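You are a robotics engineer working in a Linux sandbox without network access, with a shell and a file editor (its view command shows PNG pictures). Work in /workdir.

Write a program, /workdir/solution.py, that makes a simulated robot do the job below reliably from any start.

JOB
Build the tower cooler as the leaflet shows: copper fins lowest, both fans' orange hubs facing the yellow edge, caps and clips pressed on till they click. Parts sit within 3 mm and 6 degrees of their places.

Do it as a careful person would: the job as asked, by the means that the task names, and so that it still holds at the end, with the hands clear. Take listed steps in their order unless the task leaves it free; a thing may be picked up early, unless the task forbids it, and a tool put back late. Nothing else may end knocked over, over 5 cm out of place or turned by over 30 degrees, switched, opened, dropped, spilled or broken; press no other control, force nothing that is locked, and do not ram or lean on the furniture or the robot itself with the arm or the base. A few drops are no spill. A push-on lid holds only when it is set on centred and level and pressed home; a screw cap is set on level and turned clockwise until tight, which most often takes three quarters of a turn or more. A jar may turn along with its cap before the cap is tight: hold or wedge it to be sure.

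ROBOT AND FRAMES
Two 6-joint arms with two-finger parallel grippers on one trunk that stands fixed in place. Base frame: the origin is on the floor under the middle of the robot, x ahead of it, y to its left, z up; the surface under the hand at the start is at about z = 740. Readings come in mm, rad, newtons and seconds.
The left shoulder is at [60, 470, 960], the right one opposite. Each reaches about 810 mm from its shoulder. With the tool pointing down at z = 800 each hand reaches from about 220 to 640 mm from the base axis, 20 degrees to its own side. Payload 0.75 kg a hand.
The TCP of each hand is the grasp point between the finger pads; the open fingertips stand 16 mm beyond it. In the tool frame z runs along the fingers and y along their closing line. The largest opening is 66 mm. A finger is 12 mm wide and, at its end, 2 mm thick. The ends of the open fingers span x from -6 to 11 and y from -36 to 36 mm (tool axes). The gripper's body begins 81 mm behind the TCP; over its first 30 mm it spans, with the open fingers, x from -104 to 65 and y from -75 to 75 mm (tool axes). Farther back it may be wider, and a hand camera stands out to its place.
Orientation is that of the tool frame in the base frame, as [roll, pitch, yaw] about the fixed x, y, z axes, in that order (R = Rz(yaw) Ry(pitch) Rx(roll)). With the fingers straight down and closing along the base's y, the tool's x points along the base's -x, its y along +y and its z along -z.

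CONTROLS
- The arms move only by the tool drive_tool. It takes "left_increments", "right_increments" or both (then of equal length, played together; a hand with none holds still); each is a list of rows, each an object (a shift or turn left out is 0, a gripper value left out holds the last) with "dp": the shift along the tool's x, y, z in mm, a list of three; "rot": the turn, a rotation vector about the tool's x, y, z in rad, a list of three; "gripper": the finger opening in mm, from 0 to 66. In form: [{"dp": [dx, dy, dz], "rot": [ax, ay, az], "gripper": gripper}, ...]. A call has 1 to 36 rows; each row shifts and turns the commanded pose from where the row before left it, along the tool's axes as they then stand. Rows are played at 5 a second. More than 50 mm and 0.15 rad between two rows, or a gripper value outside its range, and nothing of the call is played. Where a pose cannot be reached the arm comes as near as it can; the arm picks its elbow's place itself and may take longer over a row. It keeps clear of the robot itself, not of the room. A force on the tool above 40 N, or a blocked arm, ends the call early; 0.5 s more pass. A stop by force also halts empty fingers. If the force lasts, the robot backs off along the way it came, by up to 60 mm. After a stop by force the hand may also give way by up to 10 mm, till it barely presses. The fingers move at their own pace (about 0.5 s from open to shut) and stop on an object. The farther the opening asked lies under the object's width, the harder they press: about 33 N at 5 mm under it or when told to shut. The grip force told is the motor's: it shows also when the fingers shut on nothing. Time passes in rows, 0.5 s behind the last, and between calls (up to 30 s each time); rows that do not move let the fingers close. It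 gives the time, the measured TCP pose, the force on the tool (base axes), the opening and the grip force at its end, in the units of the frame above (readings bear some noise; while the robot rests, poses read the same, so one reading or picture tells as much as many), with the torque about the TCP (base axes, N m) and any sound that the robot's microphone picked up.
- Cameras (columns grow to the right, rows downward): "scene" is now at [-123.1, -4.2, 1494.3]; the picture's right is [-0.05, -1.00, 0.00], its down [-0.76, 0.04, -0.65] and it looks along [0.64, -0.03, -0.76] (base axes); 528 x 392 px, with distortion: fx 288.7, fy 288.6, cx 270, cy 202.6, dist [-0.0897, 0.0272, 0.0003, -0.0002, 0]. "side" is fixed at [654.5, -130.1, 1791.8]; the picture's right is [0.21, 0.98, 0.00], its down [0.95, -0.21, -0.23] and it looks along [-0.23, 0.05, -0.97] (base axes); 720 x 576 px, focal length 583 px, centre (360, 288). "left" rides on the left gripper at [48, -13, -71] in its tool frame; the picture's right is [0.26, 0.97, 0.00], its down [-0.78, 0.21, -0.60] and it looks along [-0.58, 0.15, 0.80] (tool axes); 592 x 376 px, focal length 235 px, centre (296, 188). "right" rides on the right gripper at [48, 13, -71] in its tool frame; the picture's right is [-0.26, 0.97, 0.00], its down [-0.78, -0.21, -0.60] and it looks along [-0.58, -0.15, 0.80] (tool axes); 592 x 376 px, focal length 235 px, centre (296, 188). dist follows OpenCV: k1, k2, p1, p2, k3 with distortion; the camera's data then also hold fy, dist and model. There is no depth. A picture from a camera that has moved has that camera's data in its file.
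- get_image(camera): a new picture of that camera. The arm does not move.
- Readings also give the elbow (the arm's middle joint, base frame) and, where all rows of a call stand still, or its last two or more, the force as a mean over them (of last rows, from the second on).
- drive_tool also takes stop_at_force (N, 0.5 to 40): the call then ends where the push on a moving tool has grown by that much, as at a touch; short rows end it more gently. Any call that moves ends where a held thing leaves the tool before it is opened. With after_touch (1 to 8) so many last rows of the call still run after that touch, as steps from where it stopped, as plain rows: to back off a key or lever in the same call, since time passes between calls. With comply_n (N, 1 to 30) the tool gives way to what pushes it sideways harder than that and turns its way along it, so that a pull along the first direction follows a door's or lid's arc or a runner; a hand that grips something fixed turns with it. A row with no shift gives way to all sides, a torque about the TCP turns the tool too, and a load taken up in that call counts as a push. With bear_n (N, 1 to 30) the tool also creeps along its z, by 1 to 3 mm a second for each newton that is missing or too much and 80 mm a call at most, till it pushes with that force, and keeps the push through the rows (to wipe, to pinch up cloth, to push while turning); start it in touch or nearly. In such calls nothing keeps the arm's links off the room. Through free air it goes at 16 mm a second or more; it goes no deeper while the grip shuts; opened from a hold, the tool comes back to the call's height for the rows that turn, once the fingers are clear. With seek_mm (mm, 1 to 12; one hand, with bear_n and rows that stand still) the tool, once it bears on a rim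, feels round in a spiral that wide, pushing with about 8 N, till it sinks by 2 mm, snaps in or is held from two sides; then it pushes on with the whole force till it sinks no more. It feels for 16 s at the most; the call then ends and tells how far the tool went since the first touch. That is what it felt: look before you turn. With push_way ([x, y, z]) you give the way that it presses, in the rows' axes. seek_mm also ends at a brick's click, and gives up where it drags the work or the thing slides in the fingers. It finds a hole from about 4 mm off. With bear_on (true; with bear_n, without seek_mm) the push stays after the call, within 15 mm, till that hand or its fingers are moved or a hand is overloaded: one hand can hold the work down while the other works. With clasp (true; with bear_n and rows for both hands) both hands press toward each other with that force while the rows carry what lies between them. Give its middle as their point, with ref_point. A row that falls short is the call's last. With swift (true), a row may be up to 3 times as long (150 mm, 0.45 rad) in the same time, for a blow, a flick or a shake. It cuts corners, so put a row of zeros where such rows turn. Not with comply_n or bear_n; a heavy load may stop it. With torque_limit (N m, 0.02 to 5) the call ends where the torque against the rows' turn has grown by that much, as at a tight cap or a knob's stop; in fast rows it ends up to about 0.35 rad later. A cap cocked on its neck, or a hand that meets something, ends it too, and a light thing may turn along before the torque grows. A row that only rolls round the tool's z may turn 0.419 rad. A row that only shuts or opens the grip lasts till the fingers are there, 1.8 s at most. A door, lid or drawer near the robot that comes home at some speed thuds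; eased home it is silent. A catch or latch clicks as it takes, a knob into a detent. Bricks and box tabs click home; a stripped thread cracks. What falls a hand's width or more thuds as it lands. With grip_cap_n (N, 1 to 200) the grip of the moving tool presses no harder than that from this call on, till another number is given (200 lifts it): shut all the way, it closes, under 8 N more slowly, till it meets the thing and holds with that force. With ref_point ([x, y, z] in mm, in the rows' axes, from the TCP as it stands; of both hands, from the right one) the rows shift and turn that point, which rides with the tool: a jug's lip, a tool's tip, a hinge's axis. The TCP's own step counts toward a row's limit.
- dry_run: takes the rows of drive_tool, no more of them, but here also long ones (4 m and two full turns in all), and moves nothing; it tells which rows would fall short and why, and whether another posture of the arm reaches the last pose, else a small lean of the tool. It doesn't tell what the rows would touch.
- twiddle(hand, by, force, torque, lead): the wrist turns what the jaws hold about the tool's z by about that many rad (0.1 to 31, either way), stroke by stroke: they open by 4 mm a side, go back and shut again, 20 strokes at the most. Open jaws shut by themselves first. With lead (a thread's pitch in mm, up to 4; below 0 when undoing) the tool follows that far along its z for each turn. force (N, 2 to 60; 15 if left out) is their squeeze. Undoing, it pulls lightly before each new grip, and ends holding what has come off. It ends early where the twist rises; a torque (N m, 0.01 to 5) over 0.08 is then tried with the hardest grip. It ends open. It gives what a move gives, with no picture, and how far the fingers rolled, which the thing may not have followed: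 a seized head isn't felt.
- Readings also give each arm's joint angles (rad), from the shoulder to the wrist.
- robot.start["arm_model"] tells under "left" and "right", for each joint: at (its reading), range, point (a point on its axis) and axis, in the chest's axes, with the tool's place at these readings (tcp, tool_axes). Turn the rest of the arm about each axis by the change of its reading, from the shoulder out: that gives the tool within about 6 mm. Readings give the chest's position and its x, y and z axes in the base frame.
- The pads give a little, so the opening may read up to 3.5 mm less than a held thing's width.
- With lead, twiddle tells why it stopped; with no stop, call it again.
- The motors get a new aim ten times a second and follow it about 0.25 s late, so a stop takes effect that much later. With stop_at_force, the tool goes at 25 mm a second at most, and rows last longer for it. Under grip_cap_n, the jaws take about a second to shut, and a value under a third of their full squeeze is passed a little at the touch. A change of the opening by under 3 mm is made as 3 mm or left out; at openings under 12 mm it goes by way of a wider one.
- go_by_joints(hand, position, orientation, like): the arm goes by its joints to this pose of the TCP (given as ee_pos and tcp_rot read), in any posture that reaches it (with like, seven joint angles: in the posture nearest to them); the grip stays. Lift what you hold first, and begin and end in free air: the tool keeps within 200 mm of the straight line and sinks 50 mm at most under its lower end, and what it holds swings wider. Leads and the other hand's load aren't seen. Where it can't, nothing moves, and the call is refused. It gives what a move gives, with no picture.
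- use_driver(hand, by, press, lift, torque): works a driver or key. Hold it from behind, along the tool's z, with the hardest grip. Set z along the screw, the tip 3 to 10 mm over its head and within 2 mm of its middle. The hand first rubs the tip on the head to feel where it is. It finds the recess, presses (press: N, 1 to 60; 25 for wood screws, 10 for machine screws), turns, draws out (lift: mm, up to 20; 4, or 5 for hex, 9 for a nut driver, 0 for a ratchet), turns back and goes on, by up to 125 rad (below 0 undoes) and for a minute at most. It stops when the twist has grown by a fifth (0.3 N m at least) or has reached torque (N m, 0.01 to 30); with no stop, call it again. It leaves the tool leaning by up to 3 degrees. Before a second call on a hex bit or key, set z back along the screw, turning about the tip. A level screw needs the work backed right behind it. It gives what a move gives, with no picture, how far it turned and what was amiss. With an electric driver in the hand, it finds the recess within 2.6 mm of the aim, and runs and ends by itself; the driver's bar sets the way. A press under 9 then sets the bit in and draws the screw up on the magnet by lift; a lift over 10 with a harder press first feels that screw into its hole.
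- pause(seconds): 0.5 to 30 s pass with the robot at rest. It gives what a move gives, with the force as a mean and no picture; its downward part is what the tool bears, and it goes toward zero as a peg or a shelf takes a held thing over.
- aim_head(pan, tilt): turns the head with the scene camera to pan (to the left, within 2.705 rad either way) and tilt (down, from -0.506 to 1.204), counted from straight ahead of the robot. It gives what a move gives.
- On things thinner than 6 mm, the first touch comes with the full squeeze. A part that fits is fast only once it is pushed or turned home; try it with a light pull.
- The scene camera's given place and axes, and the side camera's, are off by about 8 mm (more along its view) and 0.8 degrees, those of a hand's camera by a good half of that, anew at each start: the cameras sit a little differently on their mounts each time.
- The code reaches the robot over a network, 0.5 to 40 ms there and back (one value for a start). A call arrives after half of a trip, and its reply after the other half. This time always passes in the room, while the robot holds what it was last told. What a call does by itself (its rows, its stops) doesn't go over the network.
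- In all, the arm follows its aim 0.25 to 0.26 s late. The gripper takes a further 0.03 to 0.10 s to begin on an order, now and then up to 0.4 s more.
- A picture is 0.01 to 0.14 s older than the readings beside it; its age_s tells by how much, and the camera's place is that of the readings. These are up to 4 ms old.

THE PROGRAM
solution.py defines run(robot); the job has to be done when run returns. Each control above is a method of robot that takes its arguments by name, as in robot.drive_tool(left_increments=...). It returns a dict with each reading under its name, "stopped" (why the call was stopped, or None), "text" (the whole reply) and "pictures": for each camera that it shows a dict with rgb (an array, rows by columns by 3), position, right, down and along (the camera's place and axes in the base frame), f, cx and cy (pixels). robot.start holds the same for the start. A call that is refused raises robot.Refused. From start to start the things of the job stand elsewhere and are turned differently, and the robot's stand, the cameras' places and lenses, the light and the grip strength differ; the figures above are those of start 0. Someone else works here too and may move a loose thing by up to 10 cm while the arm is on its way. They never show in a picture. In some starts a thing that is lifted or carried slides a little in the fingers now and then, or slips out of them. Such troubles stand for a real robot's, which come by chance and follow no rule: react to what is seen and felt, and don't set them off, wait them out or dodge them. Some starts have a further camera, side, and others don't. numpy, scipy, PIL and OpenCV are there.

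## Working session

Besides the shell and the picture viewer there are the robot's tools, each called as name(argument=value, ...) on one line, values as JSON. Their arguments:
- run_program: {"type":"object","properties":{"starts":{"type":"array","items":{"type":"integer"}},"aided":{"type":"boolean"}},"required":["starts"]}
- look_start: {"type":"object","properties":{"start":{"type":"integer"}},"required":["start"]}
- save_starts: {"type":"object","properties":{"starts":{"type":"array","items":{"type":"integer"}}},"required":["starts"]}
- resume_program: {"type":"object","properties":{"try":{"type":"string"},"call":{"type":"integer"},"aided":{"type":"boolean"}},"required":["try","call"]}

Start 0 reads:
clock: 0.0
left_ee_pos: [344.4, 74.9, 1011.1]
left_tcp_rot: [3.122, -0.013, 3.138]
left_force: [0.4, -0.1, 0.4]
left_torque: [0.01, -0.02, 0.03]
left_gripper_width: 66.0
left_grasp_force: 0.1
left_joint angles: [0.948, 0.482, 0.0, 1.047, 0.0, 1.635, 0.942]
left_elbow: [172.0, 314.1, 1198.1]
right_ee_pos: [343.7, -326.8, 995.5]
right_tcp_rot: [-3.133, -0.016, -3.138]
right_force: [-0.6, 0.6, 0.1]
right_torque: [0.02, -0.01, -0.03]
right_gripper_width: 66.0
right_grasp_force: 0.1
right_joint angles: [0.468, -0.098, 0.0, 1.902, 0.0, 1.358, 0.464]
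right_elbow: [87.1, -457.0, 1264.0]
chest position: [0.1, -0.1, 959.8]
chest axes: [[1.0, 0.0, 0.0], [0.0, 1.0, 0.0], [0.0, 0.0, 1.0]]
head pan, tilt: [-0.051, 0.869]
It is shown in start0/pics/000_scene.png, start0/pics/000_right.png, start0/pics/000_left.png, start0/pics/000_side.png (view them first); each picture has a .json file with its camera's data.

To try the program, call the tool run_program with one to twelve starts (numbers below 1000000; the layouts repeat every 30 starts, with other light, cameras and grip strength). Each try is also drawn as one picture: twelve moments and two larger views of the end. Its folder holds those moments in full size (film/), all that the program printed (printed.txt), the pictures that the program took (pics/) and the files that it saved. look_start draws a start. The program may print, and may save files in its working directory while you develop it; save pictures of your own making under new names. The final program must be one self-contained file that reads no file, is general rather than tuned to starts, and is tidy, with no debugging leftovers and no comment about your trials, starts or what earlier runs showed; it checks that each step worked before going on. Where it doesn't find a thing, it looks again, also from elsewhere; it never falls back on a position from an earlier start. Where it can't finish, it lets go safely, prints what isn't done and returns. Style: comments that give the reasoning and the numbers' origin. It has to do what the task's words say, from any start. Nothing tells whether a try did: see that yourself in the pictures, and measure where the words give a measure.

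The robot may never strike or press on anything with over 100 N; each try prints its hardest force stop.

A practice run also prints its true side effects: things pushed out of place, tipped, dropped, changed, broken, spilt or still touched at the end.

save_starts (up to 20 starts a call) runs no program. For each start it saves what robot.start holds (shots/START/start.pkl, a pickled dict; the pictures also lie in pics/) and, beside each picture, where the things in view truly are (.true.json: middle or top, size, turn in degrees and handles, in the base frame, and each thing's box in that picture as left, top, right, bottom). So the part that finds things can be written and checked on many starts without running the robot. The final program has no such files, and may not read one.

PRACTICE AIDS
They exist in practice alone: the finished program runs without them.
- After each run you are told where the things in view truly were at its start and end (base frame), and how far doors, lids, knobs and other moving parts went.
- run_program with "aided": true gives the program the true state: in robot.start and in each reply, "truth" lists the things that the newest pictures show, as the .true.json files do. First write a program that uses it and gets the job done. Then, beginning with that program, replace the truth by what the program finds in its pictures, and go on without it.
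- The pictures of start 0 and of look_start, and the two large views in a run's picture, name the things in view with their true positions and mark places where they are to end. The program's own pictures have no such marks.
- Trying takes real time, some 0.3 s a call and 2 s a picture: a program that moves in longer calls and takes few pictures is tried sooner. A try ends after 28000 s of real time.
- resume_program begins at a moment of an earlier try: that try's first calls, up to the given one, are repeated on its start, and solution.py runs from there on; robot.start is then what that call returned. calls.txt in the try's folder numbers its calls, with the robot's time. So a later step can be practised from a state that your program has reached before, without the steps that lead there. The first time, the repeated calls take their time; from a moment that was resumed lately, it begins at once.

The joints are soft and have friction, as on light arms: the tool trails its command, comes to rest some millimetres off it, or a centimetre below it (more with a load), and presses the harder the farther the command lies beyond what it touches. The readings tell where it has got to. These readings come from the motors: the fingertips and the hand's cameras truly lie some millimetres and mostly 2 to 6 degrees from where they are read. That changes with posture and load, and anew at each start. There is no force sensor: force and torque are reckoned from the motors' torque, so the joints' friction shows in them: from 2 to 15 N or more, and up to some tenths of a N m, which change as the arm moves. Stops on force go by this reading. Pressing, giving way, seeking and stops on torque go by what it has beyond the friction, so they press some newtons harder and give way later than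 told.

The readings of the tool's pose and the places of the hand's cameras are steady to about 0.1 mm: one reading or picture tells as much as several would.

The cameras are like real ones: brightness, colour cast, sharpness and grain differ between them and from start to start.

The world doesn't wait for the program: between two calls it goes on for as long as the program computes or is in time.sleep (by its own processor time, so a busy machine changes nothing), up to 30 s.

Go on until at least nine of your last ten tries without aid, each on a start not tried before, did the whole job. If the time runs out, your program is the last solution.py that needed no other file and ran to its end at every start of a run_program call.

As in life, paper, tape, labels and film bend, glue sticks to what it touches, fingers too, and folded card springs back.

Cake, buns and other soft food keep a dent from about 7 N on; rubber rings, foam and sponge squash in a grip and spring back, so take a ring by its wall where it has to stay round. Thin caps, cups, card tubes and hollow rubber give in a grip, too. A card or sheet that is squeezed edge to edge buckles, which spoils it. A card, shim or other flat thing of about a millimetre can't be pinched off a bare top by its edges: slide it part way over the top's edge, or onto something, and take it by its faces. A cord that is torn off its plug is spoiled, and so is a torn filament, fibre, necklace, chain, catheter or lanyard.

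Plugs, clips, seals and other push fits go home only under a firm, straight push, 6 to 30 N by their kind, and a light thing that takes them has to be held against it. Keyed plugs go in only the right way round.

```bash
cd /workdir; ls -laR . | head -100; nproc; free -g; python3 -c "import numpy, scipy, cv2, PIL; print(numpy.__version__, scipy.__version__, cv2.__version__, PIL.__version__)"; python3 --version; pip list 2>/dev/null
```

```text
.:
total 16
drwxr-xr-x  4 agent agent 4096 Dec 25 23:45 .
drwxr-xr-x 22 root  root  4096 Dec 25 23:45 ..
drwxr-xr-x  2 agent agent 4096 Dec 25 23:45 pics
drwxr-xr-x  3 agent agent 4096 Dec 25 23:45 start0

./pics:
total 8
drwxr-xr-x 2 agent agent 4096 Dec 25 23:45 .
drwxr-xr-x 4 agent agent 4096 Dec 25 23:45 ..

./start0:
total 12
drwxr-xr-x 3 agent agent 4096 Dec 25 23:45 .
drwxr-xr-x 4 agent agent 4096 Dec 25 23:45 ..
drwxr-xr-x 2 agent agent 4096 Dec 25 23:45 pics

./start0/pics:
total 1536
drwxr-xr-x 2 agent agent   4096 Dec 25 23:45 .
drwxr-xr-x 3 agent agent   4096 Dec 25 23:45 ..
-rw-r--r-- 1 agent agent    194 Jan  1  1970 000_left.json
-rw-r--r-- 1 agent agent 359590 Jan  1  1970 000_left.png
-rw-r--r-- 1 agent agent    198 Jan  1  1970 000_right.json
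-rw-r--r-- 1 agent agent 326788 Jan  1  1970 000_right.png
-rw-r--r-- 1 agent agent    275 Jan  1  1970 000_scene.json
-rw-r--r-- 1 agent agent 284222 Jan  1  1970 000_scene.png
-rw-r--r-- 1 agent agent    195 Jan  1  1970 000_side.json
-rw-r--r-- 1 agent agent 572940 Jan  1  1970 000_side.png
2
               total        used        free      shared  buff/cache   available
Mem:               3           0           3           0           0           3
Swap:              0           0           0
2.3.5 1.16.1 4.12.0 12.3.0
Python 3.13.15
```

View /workdir/start0/pics/000_scene.png

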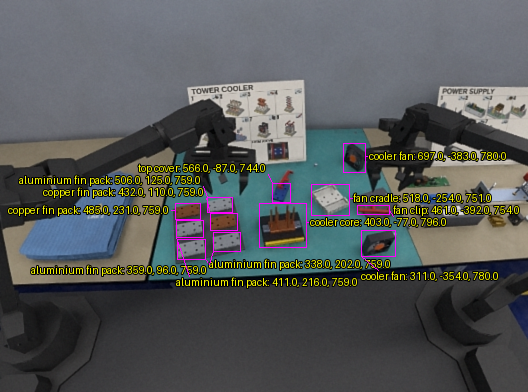

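View /workdir/start0/pics/000_side.png

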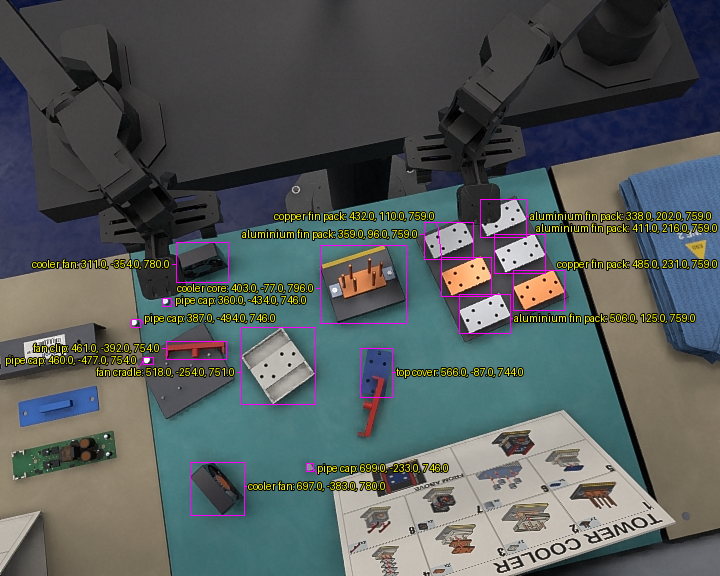

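View /workdir/start0/pics/000_left.png

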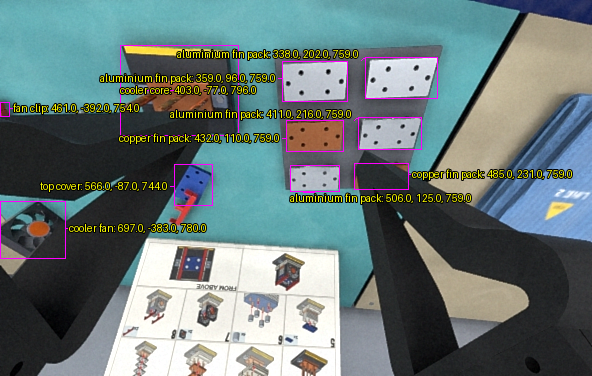

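View /workdir/start0/pics/000_right.png

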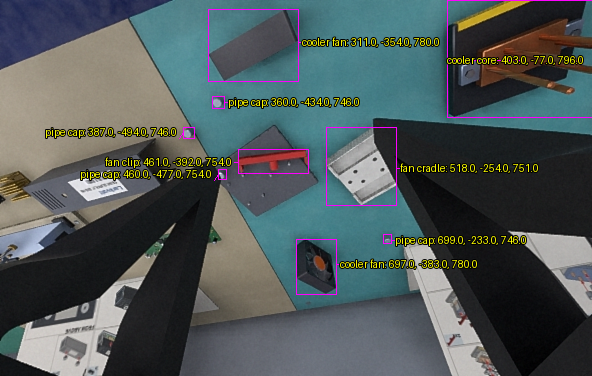

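save_starts(starts=[0,1,2,3,4,5,6,7,8,9,10,11,12,13,14,15,16,17,18,19])

```text
shots/0: start.pkl, pics/000_scene.true.json, pics/000_right.true.json, pics/000_left.true.json, pics/000_side.true.json
shots/1: start.pkl, pics/000_scene.true.json, pics/000_right.true.json, pics/000_left.true.json, pics/000_side.true.json
shots/2: start.pkl, pics/000_scene.true.json, pics/000_right.true.json, pics/000_left.true.json, pics/000_side.true.json
shots/3: start.pkl, pics/000_scene.true.json, pics/000_right.true.json, pics/000_left.true.json, pics/000_side.true.json
shots/4: start.pkl, pics/000_scene.true.json, pics/000_right.true.json, pics/000_left.true.json, pics/000_side.true.json
shots/5: start.pkl, pics/000_scene.true.json, pics/000_right.true.json, pics/000_left.true.json, pics/000_side.true.json
shots/6: start.pkl, pics/000_scene.true.json, pics/000_right.true.json, pics/000_left.true.json, pics/000_side.true.json
shots/7: start.pkl, pics/000_scene.true.json, pics/000_right.true.json, pics/000_left.true.json, pics/000_side.true.json
shots/8: start.pkl, pics/000_scene.true.json, pics/000_right.true.json, pics/000_left.true.json, pics/000_side.true.json
shots/9: start.pkl, pics/000_scene.true.json, pics/000_right.true.json, pics/000_left.true.json, pics/000_side.true.json
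shots/10: start.pkl, pics/000_scene.true.json, pics/000_right.true.json, pics/000_left.true.json, pics/000_side.true.json
shots/11: start.pkl, pics/000_scene.true.json, pics/000_right.true.json, pics/000_left.true.json, pics/000_side.true.json
shots/12: start.pkl, pics/000_scene.true.json, pics/000_right.true.json, pics/000_left.true.json, pics/000_side.true.json
shots/13: start.pkl, pics/000_scene.true.json, pics/000_right.true.json, pics/000_left.true.json, pics/000_side.true.json
shots/14: start.pkl, pics/000_scene.true.json, pics/000_right.true.json, pics/000_left.true.json, pics/000_side.true.json
shots/15: start.pkl, pics/000_scene.true.json, pics/000_right.true.json, pics/000_left.true.json, pics/000_side.true.json
shots/16: start.pkl, pics/000_scene.true.json, pics/000_right.true.json, pics/000_left.true.json, pics/000_side.true.json
shots/17: start.pkl, pics/000_scene.true.json, pics/000_right.true.json, pics/000_left.true.json, pics/000_side.true.json
shots/18: start.pkl, pics/000_scene.true.json, pics/000_right.true.json, pics/000_left.true.json, pics/000_side.true.json
shots/19: start.pkl, pics/000_scene.true.json, pics/000_right.true.json, pics/000_left.true.json, pics/000_side.true.json
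```

```bash
cd /workdir; cat start0/pics/*.json; ls shots/0 shots/0/pics; cat shots/0/pics/*side.true.json
```

```text
{"position": [297.2, 60.8, 1082.9], "right": [-0.2518, 0.9676, 0.0218], "down": [0.7843, 0.1908, 0.5904], "along": [0.567, 0.1658, -0.8069], "f": 234.9, "cx": 296.0, "cy": 188.0, "age_s": 0.028}{"position": [297.0, -313.8, 1067.5], "right": [0.2532, 0.9673, -0.0136], "down": [0.7865, -0.1977, 0.585], "along": [0.5632, -0.1588, -0.8109], "f": 234.9, "cx": 296.0, "cy": 188.0, "age_s": 0.024}{"position": [-123.1, -4.2, 1494.3], "right": [-0.0501, -0.9987, 0.0], "down": [-0.7629, 0.0383, -0.6454], "along": [0.6446, -0.0323, -0.7639], "f": 288.7, "cx": 270.0, "cy": 202.6, "fy": 288.6, "dist": [-0.0897, 0.0272, 0.0003, -0.0002, 0], "model": "radial", "age_s": 0.02}{"position": [654.5, -130.1, 1791.8], "right": [0.2149, 0.9766, 0.0], "down": [0.9499, -0.209, -0.2324], "along": [-0.2269, 0.0499, -0.9726], "f": 583.0, "cx": 360.0, "cy": 288.0, "age_s": 0.035}shots/0:
pics
start.pkl

shots/0/pics:
000_left.json
000_left.png
000_left.true.json
000_right.json
000_right.png
000_right.true.json
000_scene.json
000_scene.png
000_scene.true.json
000_side.json
000_side.png
000_side.true.json
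{"time_s": 0.0, "things": [{"name": "cooler core", "centre": [403.0, -77.0, 796.0], "size": [130.0, 110.0, 112.0], "yaw": -84.0, "tilt": 0, "foot_top_z": [740.0, 852.0], "box": [320, 245, 406, 323]}, {"name": "fan cradle", "centre": [518.0, -254.0, 751.0], "size": [88.0, 102.0, 22.0], "yaw": -66.0, "tilt": 0, "foot_top_z": [740.0, 762.0], "box": [241, 327, 315, 404]}, {"name": "copper fin pack", "centre": [432.0, 110.0, 759.0], "size": [80.0, 44.0, 8.0], "yaw": -79.0, "tilt": 0, "foot_top_z": [755.0, 763.0], "box": [441, 257, 491, 296]}, {"name": "copper fin pack", "centre": [485.0, 231.0, 759.0], "size": [80.0, 44.0, 8.0], "yaw": -79.0, "tilt": 0, "foot_top_z": [755.0, 763.0], "box": [513, 270, 564, 310]}, {"name": "aluminium fin pack", "centre": [338.0, 202.0, 759.0], "size": [80.0, 44.0, 8.0], "yaw": -79.0, "tilt": 0, "foot_top_z": [755.0, 763.0], "box": [480, 199, 526, 237]}, {"name": "aluminium fin pack", "centre": [506.0, 125.0, 759.0], "size": [80.0, 44.0, 8.0], "yaw": -79.0, "tilt": 0, "foot_top_z": [755.0, 763.0], "box": [459, 294, 510, 333]}, {"name": "aluminium fin pack", "centre": [359.0, 96.0, 759.0], "size": [80.0, 44.0, 8.0], "yaw": -79.0, "tilt": 0, "foot_top_z": [755.0, 763.0], "box": [424, 222, 473, 259]}, {"name": "aluminium fin pack", "centre": [411.0, 216.0, 759.0], "size": [80.0, 44.0, 8.0], "yaw": -79.0, "tilt": 0, "foot_top_z": [755.0, 763.0], "box": [494, 234, 545, 273]}, {"name": "top cover", "centre": [566.0, -87.0, 744.0], "size": [80.0, 44.0, 8.0], "yaw": 158.0, "tilt": 0, "foot_top_z": [740.0, 748.0], "box": [360, 348, 392, 397]}, {"name": "cooler fan", "centre": [311.0, -354.0, 780.0], "size": [80.0, 25.0, 80.0], "yaw": -81.0, "tilt": 0, "foot_top_z": [740.0, 820.0], "box": [176, 242, 228, 282]}, {"name": "cooler fan", "centre": [697.0, -383.0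, 780.0], "size": [80.0, 25.0, 80.0], "yaw": -149.0, "tilt": 0, "foot_top_z": [740.0, 820.0], "box": [190, 462, 244, 515]}, {"name": "pipe cap", "centre": [460.0, -477.0, 754.0], "size": [12.0, 12.0, 12.0], "yaw": -30.0, "tilt": 0, "foot_top_z": [748.0, 760.0], "box": [143, 357, 153, 364]}, {"name": "pipe cap", "centre": [699.0, -233.0, 746.0], "size": [12.0, 12.0, 12.0], "yaw": 47.0, "tilt": 0, "foot_top_z": [740.0, 752.0], "box": [306, 463, 313, 471]}, {"name": "pipe cap", "centre": [387.0, -494.0, 746.0], "size": [12.0, 12.0, 12.0], "yaw": -125.0, "tilt": 0, "foot_top_z": [740.0, 752.0], "box": [131, 319, 140, 327]}, {"name": "pipe cap", "centre": [360.0, -434.0, 746.0], "size": [12.0, 12.0, 12.0], "yaw": -169.0, "tilt": 0, "foot_top_z": [740.0, 752.0], "box": [162, 298, 171, 306]}, {"name": "fan clip", "centre": [461.0, -392.0, 754.0], "size": [12.0, 103.0, 24.0], "yaw": 172.0, "tilt": 96, "foot_top_z": [747.0, 761.0], "box": [166, 341, 226, 359]}]}
```

save_starts(starts=[20,21,22,23,24,25,26,27,28,29])

```text
shots/20: start.pkl, pics/000_scene.true.json, pics/000_right.true.json, pics/000_left.true.json, pics/000_side.true.json
shots/21: start.pkl, pics/000_scene.true.json, pics/000_right.true.json, pics/000_left.true.json, pics/000_side.true.json
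shots/22: start.pkl, pics/000_scene.true.json, pics/000_right.true.json, pics/000_left.true.json, pics/000_side.true.json
shots/23: start.pkl, pics/000_scene.true.json, pics/000_right.true.json, pics/000_left.true.json, pics/000_side.true.json
shots/24: start.pkl, pics/000_scene.true.json, pics/000_right.true.json, pics/000_left.true.json, pics/000_side.true.json
shots/25: start.pkl, pics/000_scene.true.json, pics/000_right.true.json, pics/000_left.true.json, pics/000_side.true.json
shots/26: start.pkl, pics/000_scene.true.json, pics/000_right.true.json, pics/000_left.true.json, pics/000_side.true.json
shots/27: start.pkl, pics/000_scene.true.json, pics/000_right.true.json, pics/000_left.true.json, pics/000_side.true.json
shots/28: start.pkl, pics/000_scene.true.json, pics/000_right.true.json, pics/000_left.true.json, pics/000_side.true.json
shots/29: start.pkl, pics/000_scene.true.json, pics/000_right.true.json, pics/000_left.true.json, pics/000_side.true.json
```

```bash
cd /workdir; python3 -c "
import pickle, numpy as np
s=pickle.load(open('shots/0/start.pkl','rb'))
for k,v in s.items():
    if k=='pictures':
        for c,p in v.items(): print(c,{a:(b if a!='rgb' else b.shape) for a,b in p.items()})
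    else: print(k,':',v)
"
```

```text
stopped : None
text : clock: 0.0
left_ee_pos: [344.4, 74.9, 1011.1]
left_tcp_rot: [3.122, -0.013, 3.138]
left_force: [0.4, -0.1, 0.4]
left_torque: [0.01, -0.02, 0.03]
left_gripper_width: 66.0
left_grasp_force: 0.1
left_joint angles: [0.948, 0.482, 0.0, 1.047, 0.0, 1.635, 0.942]
left_elbow: [172.0, 314.1, 1198.1]
right_ee_pos: [343.7, -326.8, 995.5]
right_tcp_rot: [-3.133, -0.016, -3.138]
right_force: [-0.6, 0.6, 0.1]
right_torque: [0.02, -0.01, -0.03]
right_gripper_width: 66.0
right_grasp_force: 0.1
right_joint angles: [0.468, -0.098, 0.0, 1.902, 0.0, 1.358, 0.464]
right_elbow: [87.1, -457.0, 1264.0]
chest position: [0.1, -0.1, 959.8]
chest axes: [[1.0, 0.0, 0.0], [0.0, 1.0, 0.0], [0.0, 0.0, 1.0]]
head pan, tilt: [-0.051, 0.869]
clock : 0.0
left_ee_pos : [344.4, 74.9, 1011.1]
left_tcp_rot : [3.122, -0.013, 3.138]
left_force : [0.4, -0.1, 0.4]
left_torque : [0.01, -0.02, 0.03]
left_gripper_width : 66.0
left_grasp_force : 0.1
left_joint angles : [0.948, 0.482, 0.0, 1.047, 0.0, 1.635, 0.942]
left_elbow : [172.0, 314.1, 1198.1]
right_ee_pos : [343.7, -326.8, 995.5]
right_tcp_rot : [-3.133, -0.016, -3.138]
right_force : [-0.6, 0.6, 0.1]
right_torque : [0.02, -0.01, -0.03]
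right_gripper_width : 66.0
right_grasp_force : 0.1
right_joint angles : [0.468, -0.098, 0.0, 1.902, 0.0, 1.358, 0.464]
right_elbow : [87.1, -457.0, 1264.0]
chest position : [0.1, -0.1, 959.8]
chest axes : [[1.0, 0.0, 0.0], [0.0, 1.0, 0.0], [0.0, 0.0, 1.0]]
head pan, tilt : [-0.051, 0.869]
scene {'position': array([-123.1,   -4.2, 1494.3]), 'right': array([-0.0501, -0.9987,  0.    ]), 'down': array([-0.7629,  0.0383, -0.6454]), 'along': array([ 0.6446, -0.0323, -0.7639]), 'f': 288.7, 'cx': 270.0, 'cy': 202.6, 'fy': 288.6, 'dist': array([-0.0897,  0.0272,  0.0003, -0.0002,  0.    ]), 'model': 'radial', 'age_s': 0.02, 'rgb': (392, 528, 3)}
right {'position': array([ 297. , -313.8, 1067.5]), 'right': array([ 0.2532,  0.9673, -0.0136]), 'down': array([ 0.7865, -0.1977,  0.585 ]), 'along': array([ 0.5632, -0.1588, -0.8109]), 'f': 234.9, 'cx': 296.0, 'cy': 188.0, 'age_s': 0.024, 'rgb': (376, 592, 3)}
left {'position': array([ 297.2,   60.8, 1082.9]), 'right': array([-0.2518,  0.9676,  0.0218]), 'down': array([0.7843, 0.1908, 0.5904]), 'along': array([ 0.567 ,  0.1658, -0.8069]), 'f': 234.9, 'cx': 296.0, 'cy': 188.0, 'age_s': 0.028, 'rgb': (376, 592, 3)}
side {'position': array([ 654.5, -130.1, 1791.8]), 'right': array([0.2149, 0.9766, 0.    ]), 'down': array([ 0.9499, -0.209 , -0.2324]), 'along': array([-0.2269,  0.0499, -0.9726]), 'f': 583.0, 'cx': 360.0, 'cy': 288.0, 'age_s': 0.035, 'rgb': (576, 720, 3)}
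arm_model : {'left': {'at': [0.94684, 0.48154, 0.0, 1.04737, -0.00052, 1.63572, 0.94178], 'range': [[-3.05433, 3.05433], [-1.81514, 1.22173], [0.0, 0.0], [0.03491, 3.10669], [-3.05433, 3.05433], [-1.8326, 2.19911], [-3.05433, 3.05433]], 'point': [[60.0, 470.0, -48.0], [60.0, 470.0, 0.0], [60.0, 470.0, 0.0], [172.0, 314.4, 238.3], [288.8, 152.2, 246.7], [347.1, 71.1, 250.9], [345.8, 73.1, 146.1]], 'axis': [[0.0, 0.0, -1.0], [0.8116, 0.5842, 0.0], [0.0, 0.0, 0.0], [0.8116, 0.5842, 0.0], [-0.5837, 0.8109, -0.0419], [0.8116, 0.5842, 0.0006], [0.013, -0.019, 0.9997]], 'slides': [False, False, False, False, False, False, False], 'tcp': [344.6, 74.9, 51.2], 'tool_axes': [[-0.9999, 0.0042, 0.0123], [0.0045, 0.9998, 0.019], [-0.0122, 0.019, -0.9997]]}, 'right': {'at': [0.46757, -0.09861, 0.0, 1.90171, -0.00052, 1.35804, 0.46426], 'range': [[-3.05433, 3.05433], [-1.81514, 1.22173], [0.0, 0.0], [0.03491, 3.10669], [-3.05433, 3.05433], [-1.8326, 2.19911], [-3.05433, 3.05433]], 'point': [[60.0, -470.0, -48.0], [60.0, -470.0, 0.0], [60.0, -470.0, 0.0], [86.5, -456.6, 304.4], [260.3, -368.9, 258.3], [347.1, -325.0, 235.3], [345.3, -326.0, 130.6]], 'axis': [[0.0, 0.0, 1.0], [-0.4507, 0.8927, 0.0], [0.0, 0.0, 0.0], [-0.4507, 0.8927, 0.0], [0.8687, 0.4386, -0.2303], [-0.4509, 0.8926, -0.0006], [-0.0173, -0.0094, -0.9998]], 'slides': [False, False, False, False, False, False, False], 'tcp': [343.8, -326.9, 35.6], 'tool_axes': [[-0.9999, -0.0026, 0.0165], [-0.0028, 1.0, -0.0093], [-0.0165, -0.0094, -0.9998]]}}
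```

```bash
cd /workdir; mkdir -p dev v; cat > dev/mont.py <<'EOF'
import sys, cv2, numpy as np
def mont(files, cols, out, scale=1.0, crop=None, labels=None):
    ims=[]
    for i,f in enumerate(files):
        im=cv2.imread(f) if isinstance(f,str) else f
        if im is None: continue
        if crop: im=im[crop[1]:crop[3],crop[0]:crop[2]]
        im=cv2.resize(im,None,fx=scale,fy=scale,interpolation=cv2.INTER_CUBIC if scale>1 else cv2.INTER_AREA)
        lab=labels[i] if labels else (f if isinstance(f,str) else '')
        cv2.putText(im,str(lab)[-40:],(3,12),0,0.4,(0,255,255),1)
        ims.append(im)
    h=max(i.shape[0] for i in ims); w=max(i.shape[1] for i in ims)
    rows=(len(ims)+cols-1)//cols
    M=np.zeros((rows*h,cols*w,3),np.uint8)
    for k,im in enumerate(ims):
        M[k//cols*h:k//cols*h+im.shape[0],k%cols*w:k%cols*w+im.shape[1]]=im
    cv2.imwrite(out,M)
if __name__=='__main__':
    out,cols,scale=sys.argv[1],int(sys.argv[2]),float(sys.argv[3])
    mont(sys.argv[4:],cols,out,scale)
EOF
ls shots/*/pics/000_side.png | wc -l
python3 dev/mont.py v/m1.png 3 1 shots/{1,2,3,4,5,6}/pics/000_side.png
python3 dev/mont.py v/m2.png 3 1.2 shots/{0,1,2,3,4,5,6,7,8}/pics/000_scene.png
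python3 - <<'EOF'
import json,glob
for s in range(30):
    seen={}
    for f in glob.glob(f'/workdir/shots/{s}/pics/*.true.json'):
        for t in json.load(open(f))['things']:
            seen[(t['name'],tuple(t['centre']))]=t
    print('start',s, 'side' if glob.glob(f'/workdir/shots/{s}/pics/000_side.png') else '', len(seen))
    if s<8:
      for k in sorted(seen):
        t=seen[k]; print('   ',t['name'],t['centre'],t['size'],t['yaw'],t['tilt'],t['foot_top_z'], {a:b for a,b in t.items() if a not in ('name','centre','size','yaw','tilt','foot_top_z','box')})
EOF
```

```text
30
start 0 side 16
    aluminium fin pack [338.0, 202.0, 759.0] [80.0, 44.0, 8.0] -79.0 0 [755.0, 763.0] {}
    aluminium fin pack [359.0, 96.0, 759.0] [80.0, 44.0, 8.0] -79.0 0 [755.0, 763.0] {}
    aluminium fin pack [411.0, 216.0, 759.0] [80.0, 44.0, 8.0] -79.0 0 [755.0, 763.0] {}
    aluminium fin pack [506.0, 125.0, 759.0] [80.0, 44.0, 8.0] -79.0 0 [755.0, 763.0] {}
    cooler core [403.0, -77.0, 796.0] [130.0, 110.0, 112.0] -84.0 0 [740.0, 852.0] {}
    cooler fan [311.0, -354.0, 780.0] [80.0, 25.0, 80.0] -81.0 0 [740.0, 820.0] {}
    cooler fan [697.0, -383.0, 780.0] [80.0, 25.0, 80.0] -149.0 0 [740.0, 820.0] {}
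    copper fin pack [432.0, 110.0, 759.0] [80.0, 44.0, 8.0] -79.0 0 [755.0, 763.0] {}
    copper fin pack [485.0, 231.0, 759.0] [80.0, 44.0, 8.0] -79.0 0 [755.0, 763.0] {}
    fan clip [461.0, -392.0, 754.0] [12.0, 103.0, 24.0] 172.0 96 [747.0, 761.0] {}
    fan cradle [518.0, -254.0, 751.0] [88.0, 102.0, 22.0] -66.0 0 [740.0, 762.0] {}
    pipe cap [360.0, -434.0, 746.0] [12.0, 12.0, 12.0] -169.0 0 [740.0, 752.0] {}
    pipe cap [387.0, -494.0, 746.0] [12.0, 12.0, 12.0] -125.0 0 [740.0, 752.0] {}
    pipe cap [460.0, -477.0, 754.0] [12.0, 12.0, 12.0] -30.0 0 [748.0, 760.0] {}
    pipe cap [699.0, -233.0, 746.0] [12.0, 12.0, 12.0] 47.0 0 [740.0, 752.0] {}
    top cover [566.0, -87.0, 744.0] [80.0, 44.0, 8.0] 158.0 0 [740.0, 748.0] {}
start 1 side 16
    aluminium fin pack [343.0, 225.0, 759.0] [80.0, 44.0, 8.0] -76.0 0 [755.0, 763.0] {}
    aluminium fin pack [369.0, 120.0, 759.0] [80.0, 44.0, 8.0] -76.0 0 [755.0, 763.0] {}
    aluminium fin pack [416.0, 243.0, 759.0] [80.0, 44.0, 8.0] -76.0 0 [755.0, 763.0] {}
    aluminium fin pack [515.0, 156.0, 759.0] [80.0, 44.0, 8.0] -76.0 0 [755.0, 763.0] {}
    cooler core [597.0, -41.0, 796.0] [130.0, 110.0, 112.0] 175.0 0 [740.0, 852.0] {}
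    cooler fan [338.0, -442.0, 780.0] [80.0, 25.0, 80.0] -17.0 0 [740.0, 820.0] {}
    cooler fan [469.0, -147.0, 780.0] [80.0, 25.0, 80.0] -164.0 0 [740.0, 820.0] {}
    copper fin pack [442.0, 138.0, 759.0] [80.0, 44.0, 8.0] -76.0 0 [755.0, 763.0] {}
    copper fin pack [489.0, 261.0, 759.0] [80.0, 44.0, 8.0] -76.0 0 [755.0, 763.0] {}
    fan clip [313.0, -286.0, 754.0] [12.0, 103.0, 24.0] 38.0 96 [747.0, 761.0] {}
    fan cradle [335.0, -31.0, 751.0] [88.0, 102.0, 22.0] 8.0 0 [740.0, 762.0] {}
    pipe cap [497.0, -221.0, 746.0] [12.0, 12.0, 12.0] -50.0 0 [740.0, 752.0] {}
    pipe cap [558.0, -265.0, 746.0] [12.0, 12.0, 12.0] 145.0 0 [740.0, 752.0] {}
    pipe cap [590.0, -176.0, 746.0] [12.0, 12.0, 12.0] -111.0 0 [740.0, 752.0] {}
    pipe cap [660.0, -212.0, 746.0] [12.0, 12.0, 12.0] 79.0 0 [740.0, 752.0] {}
    top cover [463.0, 16.0, 744.0] [80.0, 44.0, 8.0] 15.0 0 [740.0, 748.0] {}
start 2 side 16
    aluminium fin pack [403.0, 345.0, 759.0] [80.0, 44.0, 8.0] -83.0 0 [755.0, 763.0] {}
    aluminium fin pack [416.0, 238.0, 759.0] [80.0, 44.0, 8.0] -83.0 0 [755.0, 763.0] {}
    aluminium fin pack [478.0, 354.0, 759.0] [80.0, 44.0, 8.0] -83.0 0 [755.0, 763.0] {}
    aluminium fin pack [565.0, 256.0, 759.0] [80.0, 44.0, 8.0] -83.0 0 [755.0, 763.0] {}
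    cooler core [501.0, 58.0, 796.0] [130.0, 110.0, 112.0] 112.0 0 [740.0, 852.0] {}
    cooler fan [327.0, -76.0, 780.0] [80.0, 25.0, 80.0] 156.0 0 [740.0, 820.0] {}
    cooler fan [551.0, -282.0, 780.0] [80.0, 25.0, 80.0] 92.0 0 [740.0, 820.0] {}
    copper fin pack [491.0, 247.0, 759.0] [80.0, 44.0, 8.0] -83.0 0 [755.0, 763.0] {}
    copper fin pack [552.0, 363.0, 759.0] [80.0, 44.0, 8.0] -83.0 0 [755.0, 763.0] {}
    fan clip [681.0, -242.0, 746.0] [12.0, 103.0, 24.0] -162.0 96 [739.0, 753.0] {}
    fan cradle [476.0, -90.0, 751.0] [88.0, 102.0, 22.0] -92.0 0 [740.0, 762.0] {}
    pipe cap [279.0, 77.0, 746.0] [12.0, 12.0, 12.0] -111.0 0 [740.0, 752.0] {}
    pipe cap [335.0, -256.0, 746.0] [12.0, 12.0, 12.0] 106.0 0 [740.0, 752.0] {}
    pipe cap [345.0, -206.0, 746.0] [12.0, 12.0, 12.0] 73.0 0 [740.0, 752.0] {}
    pipe cap [614.0, -88.0, 746.0] [12.0, 12.0, 12.0] 170.0 0 [740.0, 752.0] {}
    top cover [671.0, -101.0, 744.0] [80.0, 44.0, 8.0] 107.0 0 [740.0, 748.0] {}
start 3 side 16
    aluminium fin pack [374.0, 305.0, 759.0] [80.0, 44.0, 8.0] -81.0 0 [755.0, 763.0] {}
    aluminium fin pack [390.0, 198.0, 759.0] [80.0, 44.0, 8.0] -81.0 0 [755.0, 763.0] {}
    aluminium fin pack [448.0, 316.0, 759.0] [80.0, 44.0, 8.0] -81.0 0 [755.0, 763.0] {}
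    aluminium fin pack [538.0, 221.0, 759.0] [80.0, 44.0, 8.0] -81.0 0 [755.0, 763.0] {}
    cooler core [586.0, 35.0, 796.0] [130.0, 110.0, 112.0] 95.0 0 [740.0, 852.0] {}
    cooler fan [347.0, -157.0, 780.0] [80.0, 25.0, 80.0] -87.0 0 [740.0, 820.0] {}
    cooler fan [570.0, -364.0, 780.0] [80.0, 25.0, 80.0] -15.0 0 [740.0, 820.0] {}
    copper fin pack [464.0, 210.0, 759.0] [80.0, 44.0, 8.0] -81.0 0 [755.0, 763.0] {}
    copper fin pack [522.0, 328.0, 759.0] [80.0, 44.0, 8.0] -81.0 0 [755.0, 763.0] {}
    fan clip [559.0, -263.0, 746.0] [12.0, 103.0, 24.0] -12.0 96 [739.0, 753.0] {}
    fan cradle [440.0, -36.0, 751.0] [88.0, 102.0, 22.0] 67.0 0 [740.0, 762.0] {}
    pipe cap [514.0, -148.0, 746.0] [12.0, 12.0, 12.0] -174.0 0 [740.0, 752.0] {}
    pipe cap [564.0, -120.0, 754.0] [12.0, 12.0, 12.0] 49.0 3 [747.0, 761.0] {}
    pipe cap [640.0, -230.0, 746.0] [12.0, 12.0, 12.0] 138.0 0 [740.0, 752.0] {}
    pipe cap [643.0, -275.0, 746.0] [12.0, 12.0, 12.0] 112.0 0 [740.0, 752.0] {}
    top cover [577.0, -125.0, 744.0] [80.0, 44.0, 8.0] -114.0 0 [740.0, 748.0] {}
start 4 side 16
    aluminium fin pack [324.0, 238.0, 759.0] [80.0, 44.0, 8.0] -119.0 0 [755.0, 763.0] {}
    aluminium fin pack [376.0, 333.0, 759.0] [80.0, 44.0, 8.0] -119.0 0 [755.0, 763.0] {}
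    aluminium fin pack [442.0, 297.0, 759.0] [80.0, 44.0, 8.0] -119.0 0 [755.0, 763.0] {}
    aluminium fin pack [456.0, 166.0, 759.0] [80.0, 44.0, 8.0] -119.0 0 [755.0, 763.0] {}
    cooler core [495.0, 22.0, 796.0] [130.0, 110.0, 112.0] -87.0 0 [740.0, 852.0] {}
    cooler fan [593.0, -251.0, 780.0] [80.0, 25.0, 80.0] -174.0 0 [740.0, 820.0] {}
    cooler fan [649.0, -337.0, 780.0] [80.0, 25.0, 80.0] -100.0 0 [740.0, 820.0] {}
    copper fin pack [390.0, 202.0, 759.0] [80.0, 44.0, 8.0] -119.0 0 [755.0, 763.0] {}
    copper fin pack [507.0, 261.0, 759.0] [80.0, 44.0, 8.0] -119.0 0 [755.0, 763.0] {}
    fan clip [467.0, -199.0, 746.0] [12.0, 103.0, 24.0] -93.0 96 [739.0, 753.0] {}
    fan cradle [338.0, -137.0, 751.0] [88.0, 102.0, 22.0] -112.0 0 [740.0, 762.0] {}
    pipe cap [379.0, -7.0, 746.0] [12.0, 12.0, 12.0] -31.0 0 [740.0, 752.0] {}
    pipe cap [524.0, -331.0, 746.0] [12.0, 12.0, 12.0] 13.0 0 [740.0, 752.0] {}
    pipe cap [589.0, -162.0, 746.0] [12.0, 12.0, 12.0] -89.0 0 [740.0, 752.0] {}
    pipe cap [652.0, -176.0, 746.0] [12.0, 12.0, 12.0] 163.0 0 [740.0, 752.0] {}
    top cover [504.0, -113.0, 744.0] [80.0, 44.0, 8.0] -67.0 0 [740.0, 748.0] {}
start 5 side 16
    aluminium fin pack [422.0, 358.0, 759.0] [80.0, 44.0, 8.0] -84.0 0 [755.0, 763.0] {}
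    aluminium fin pack [433.0, 250.0, 759.0] [80.0, 44.0, 8.0] -84.0 0 [755.0, 763.0] {}
    aluminium fin pack [497.0, 365.0, 759.0] [80.0, 44.0, 8.0] -84.0 0 [755.0, 763.0] {}
    aluminium fin pack [582.0, 266.0, 759.0] [80.0, 44.0, 8.0] -84.0 0 [755.0, 763.0] {}
    cooler core [383.0, 85.0, 796.0] [130.0, 110.0, 112.0] -90.0 0 [740.0, 852.0] {}
    cooler fan [522.0, -267.0, 780.0] [80.0, 25.0, 80.0] -87.0 0 [740.0, 820.0] {}
    cooler fan [536.0, -180.0, 780.0] [80.0, 25.0, 80.0] 165.0 0 [740.0, 820.0] {}
    copper fin pack [508.0, 258.0, 759.0] [80.0, 44.0, 8.0] -84.0 0 [755.0, 763.0] {}
    copper fin pack [572.0, 373.0, 759.0] [80.0, 44.0, 8.0] -84.0 0 [755.0, 763.0] {}
    fan clip [298.0, -185.0, 752.0] [12.0, 103.0, 24.0] 68.0 90 [739.0, 766.0] {}
    fan cradle [318.0, -66.0, 751.0] [88.0, 102.0, 22.0] -96.0 0 [740.0, 762.0] {}
    pipe cap [437.0, -49.0, 746.0] [12.0, 12.0, 12.0] -7.0 0 [740.0, 752.0] {}
    pipe cap [438.0, -17.0, 746.0] [12.0, 12.0, 12.0] -9.0 0 [740.0, 752.0] {}
    pipe cap [561.0, 52.0, 746.0] [12.0, 12.0, 12.0] 78.0 0 [740.0, 752.0] {}
    pipe cap [603.0, -40.0, 746.0] [12.0, 12.0, 12.0] -95.0 0 [740.0, 752.0] {}
    top cover [272.0, -222.0, 744.0] [80.0, 44.0, 8.0] -114.0 0 [740.0, 748.0] {}
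start 6 side 16
    aluminium fin pack [441.0, 271.0, 759.0] [80.0, 44.0, 8.0] -73.0 0 [755.0, 763.0] {}
    aluminium fin pack [473.0, 168.0, 759.0] [80.0, 44.0, 8.0] -73.0 0 [755.0, 763.0] {}
    aluminium fin pack [513.0, 293.0, 759.0] [80.0, 44.0, 8.0] -73.0 0 [755.0, 763.0] {}
    aluminium fin pack [616.0, 212.0, 759.0] [80.0, 44.0, 8.0] -73.0 0 [755.0, 763.0] {}
    cooler core [439.0, 14.0, 796.0] [130.0, 110.0, 112.0] 80.0 0 [740.0, 852.0] {}
    cooler fan [554.0, -203.0, 780.0] [80.0, 25.0, 80.0] -101.0 0 [740.0, 820.0] {}
    cooler fan [650.0, -189.0, 780.0] [80.0, 25.0, 80.0] 124.0 0 [740.0, 820.0] {}
    copper fin pack [545.0, 190.0, 759.0] [80.0, 44.0, 8.0] -73.0 0 [755.0, 763.0] {}
    copper fin pack [585.0, 315.0, 759.0] [80.0, 44.0, 8.0] -73.0 0 [755.0, 763.0] {}
    fan clip [349.0, -356.0, 746.0] [12.0, 103.0, 24.0] 70.0 96 [739.0, 753.0] {}
    fan cradle [419.0, -142.0, 751.0] [88.0, 102.0, 22.0] -96.0 0 [740.0, 762.0] {}
    pipe cap [302.0, -39.0, 746.0] [12.0, 12.0, 12.0] -46.0 0 [740.0, 752.0] {}
    pipe cap [341.0, 51.0, 746.0] [12.0, 12.0, 12.0] -31.0 0 [740.0, 752.0] {}
    pipe cap [634.0, -103.0, 746.0] [12.0, 12.0, 12.0] 31.0 0 [740.0, 752.0] {}
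    pipe cap [697.0, -268.0, 746.0] [12.0, 12.0, 12.0] 132.0 0 [740.0, 752.0] {}
    top cover [594.0, 48.0, 744.0] [80.0, 44.0, 8.0] -30.0 0 [740.0, 748.0] {}
start 7 side 16
    aluminium fin pack [428.0, 180.0, 759.0] [80.0, 44.0, 8.0] -76.0 0 [755.0, 763.0] {}
    aluminium fin pack [455.0, 75.0, 759.0] [80.0, 44.0, 8.0] -76.0 0 [755.0, 763.0] {}
    aluminium fin pack [501.0, 198.0, 759.0] [80.0, 44.0, 8.0] -76.0 0 [755.0, 763.0] {}
    aluminium fin pack [600.0, 111.0, 759.0] [80.0, 44.0, 8.0] -76.0 0 [755.0, 763.0] {}
    cooler core [494.0, -109.0, 796.0] [130.0, 110.0, 112.0] -91.0 0 [740.0, 852.0] {}
    cooler fan [645.0, -412.0, 780.0] [80.0, 25.0, 80.0] -85.0 0 [740.0, 820.0] {}
    cooler fan [731.0, -374.0, 780.0] [80.0, 25.0, 80.0] 166.0 0 [740.0, 820.0] {}
    copper fin pack [527.0, 93.0, 759.0] [80.0, 44.0, 8.0] -76.0 0 [755.0, 763.0] {}
    copper fin pack [574.0, 216.0, 759.0] [80.0, 44.0, 8.0] -76.0 0 [755.0, 763.0] {}
    fan clip [648.0, -95.0, 746.0] [12.0, 103.0, 24.0] -152.0 96 [739.0, 753.0] {}
    fan cradle [314.0, 47.0, 751.0] [88.0, 102.0, 22.0] 180.0 0 [740.0, 762.0] {}
    pipe cap [373.0, -137.0, 746.0] [12.0, 12.0, 12.0] 79.0 0 [740.0, 752.0] {}
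    pipe cap [422.0, -297.0, 754.0] [12.0, 12.0, 12.0] -78.0 0 [748.0, 760.0] {}
    pipe cap [490.0, -202.0, 746.0] [12.0, 12.0, 12.0] -6.0 0 [740.0, 752.0] {}
    pipe cap [581.0, -322.0, 746.0] [12.0, 12.0, 12.0] -14.0 0 [740.0, 752.0] {}
    top cover [657.0, -224.0, 744.0] [80.0, 44.0, 8.0] 43.0 0 [740.0, 748.0] {}
start 8 side 16
start 9 side 16
start 10 side 16
start 11 side 16
start 12 side 16
start 13 side 16
start 14 side 16
start 15 side 16
start 16 side 16
start 17 side 16
start 18 side 16
start 19 side 16
start 20 side 16
start 21 side 16
start 22 side 16
start 23 side 16
start 24 side 16
start 25 side 16
start 26 side 16
start 27 side 16
start 28 side 16
start 29 side 16
```

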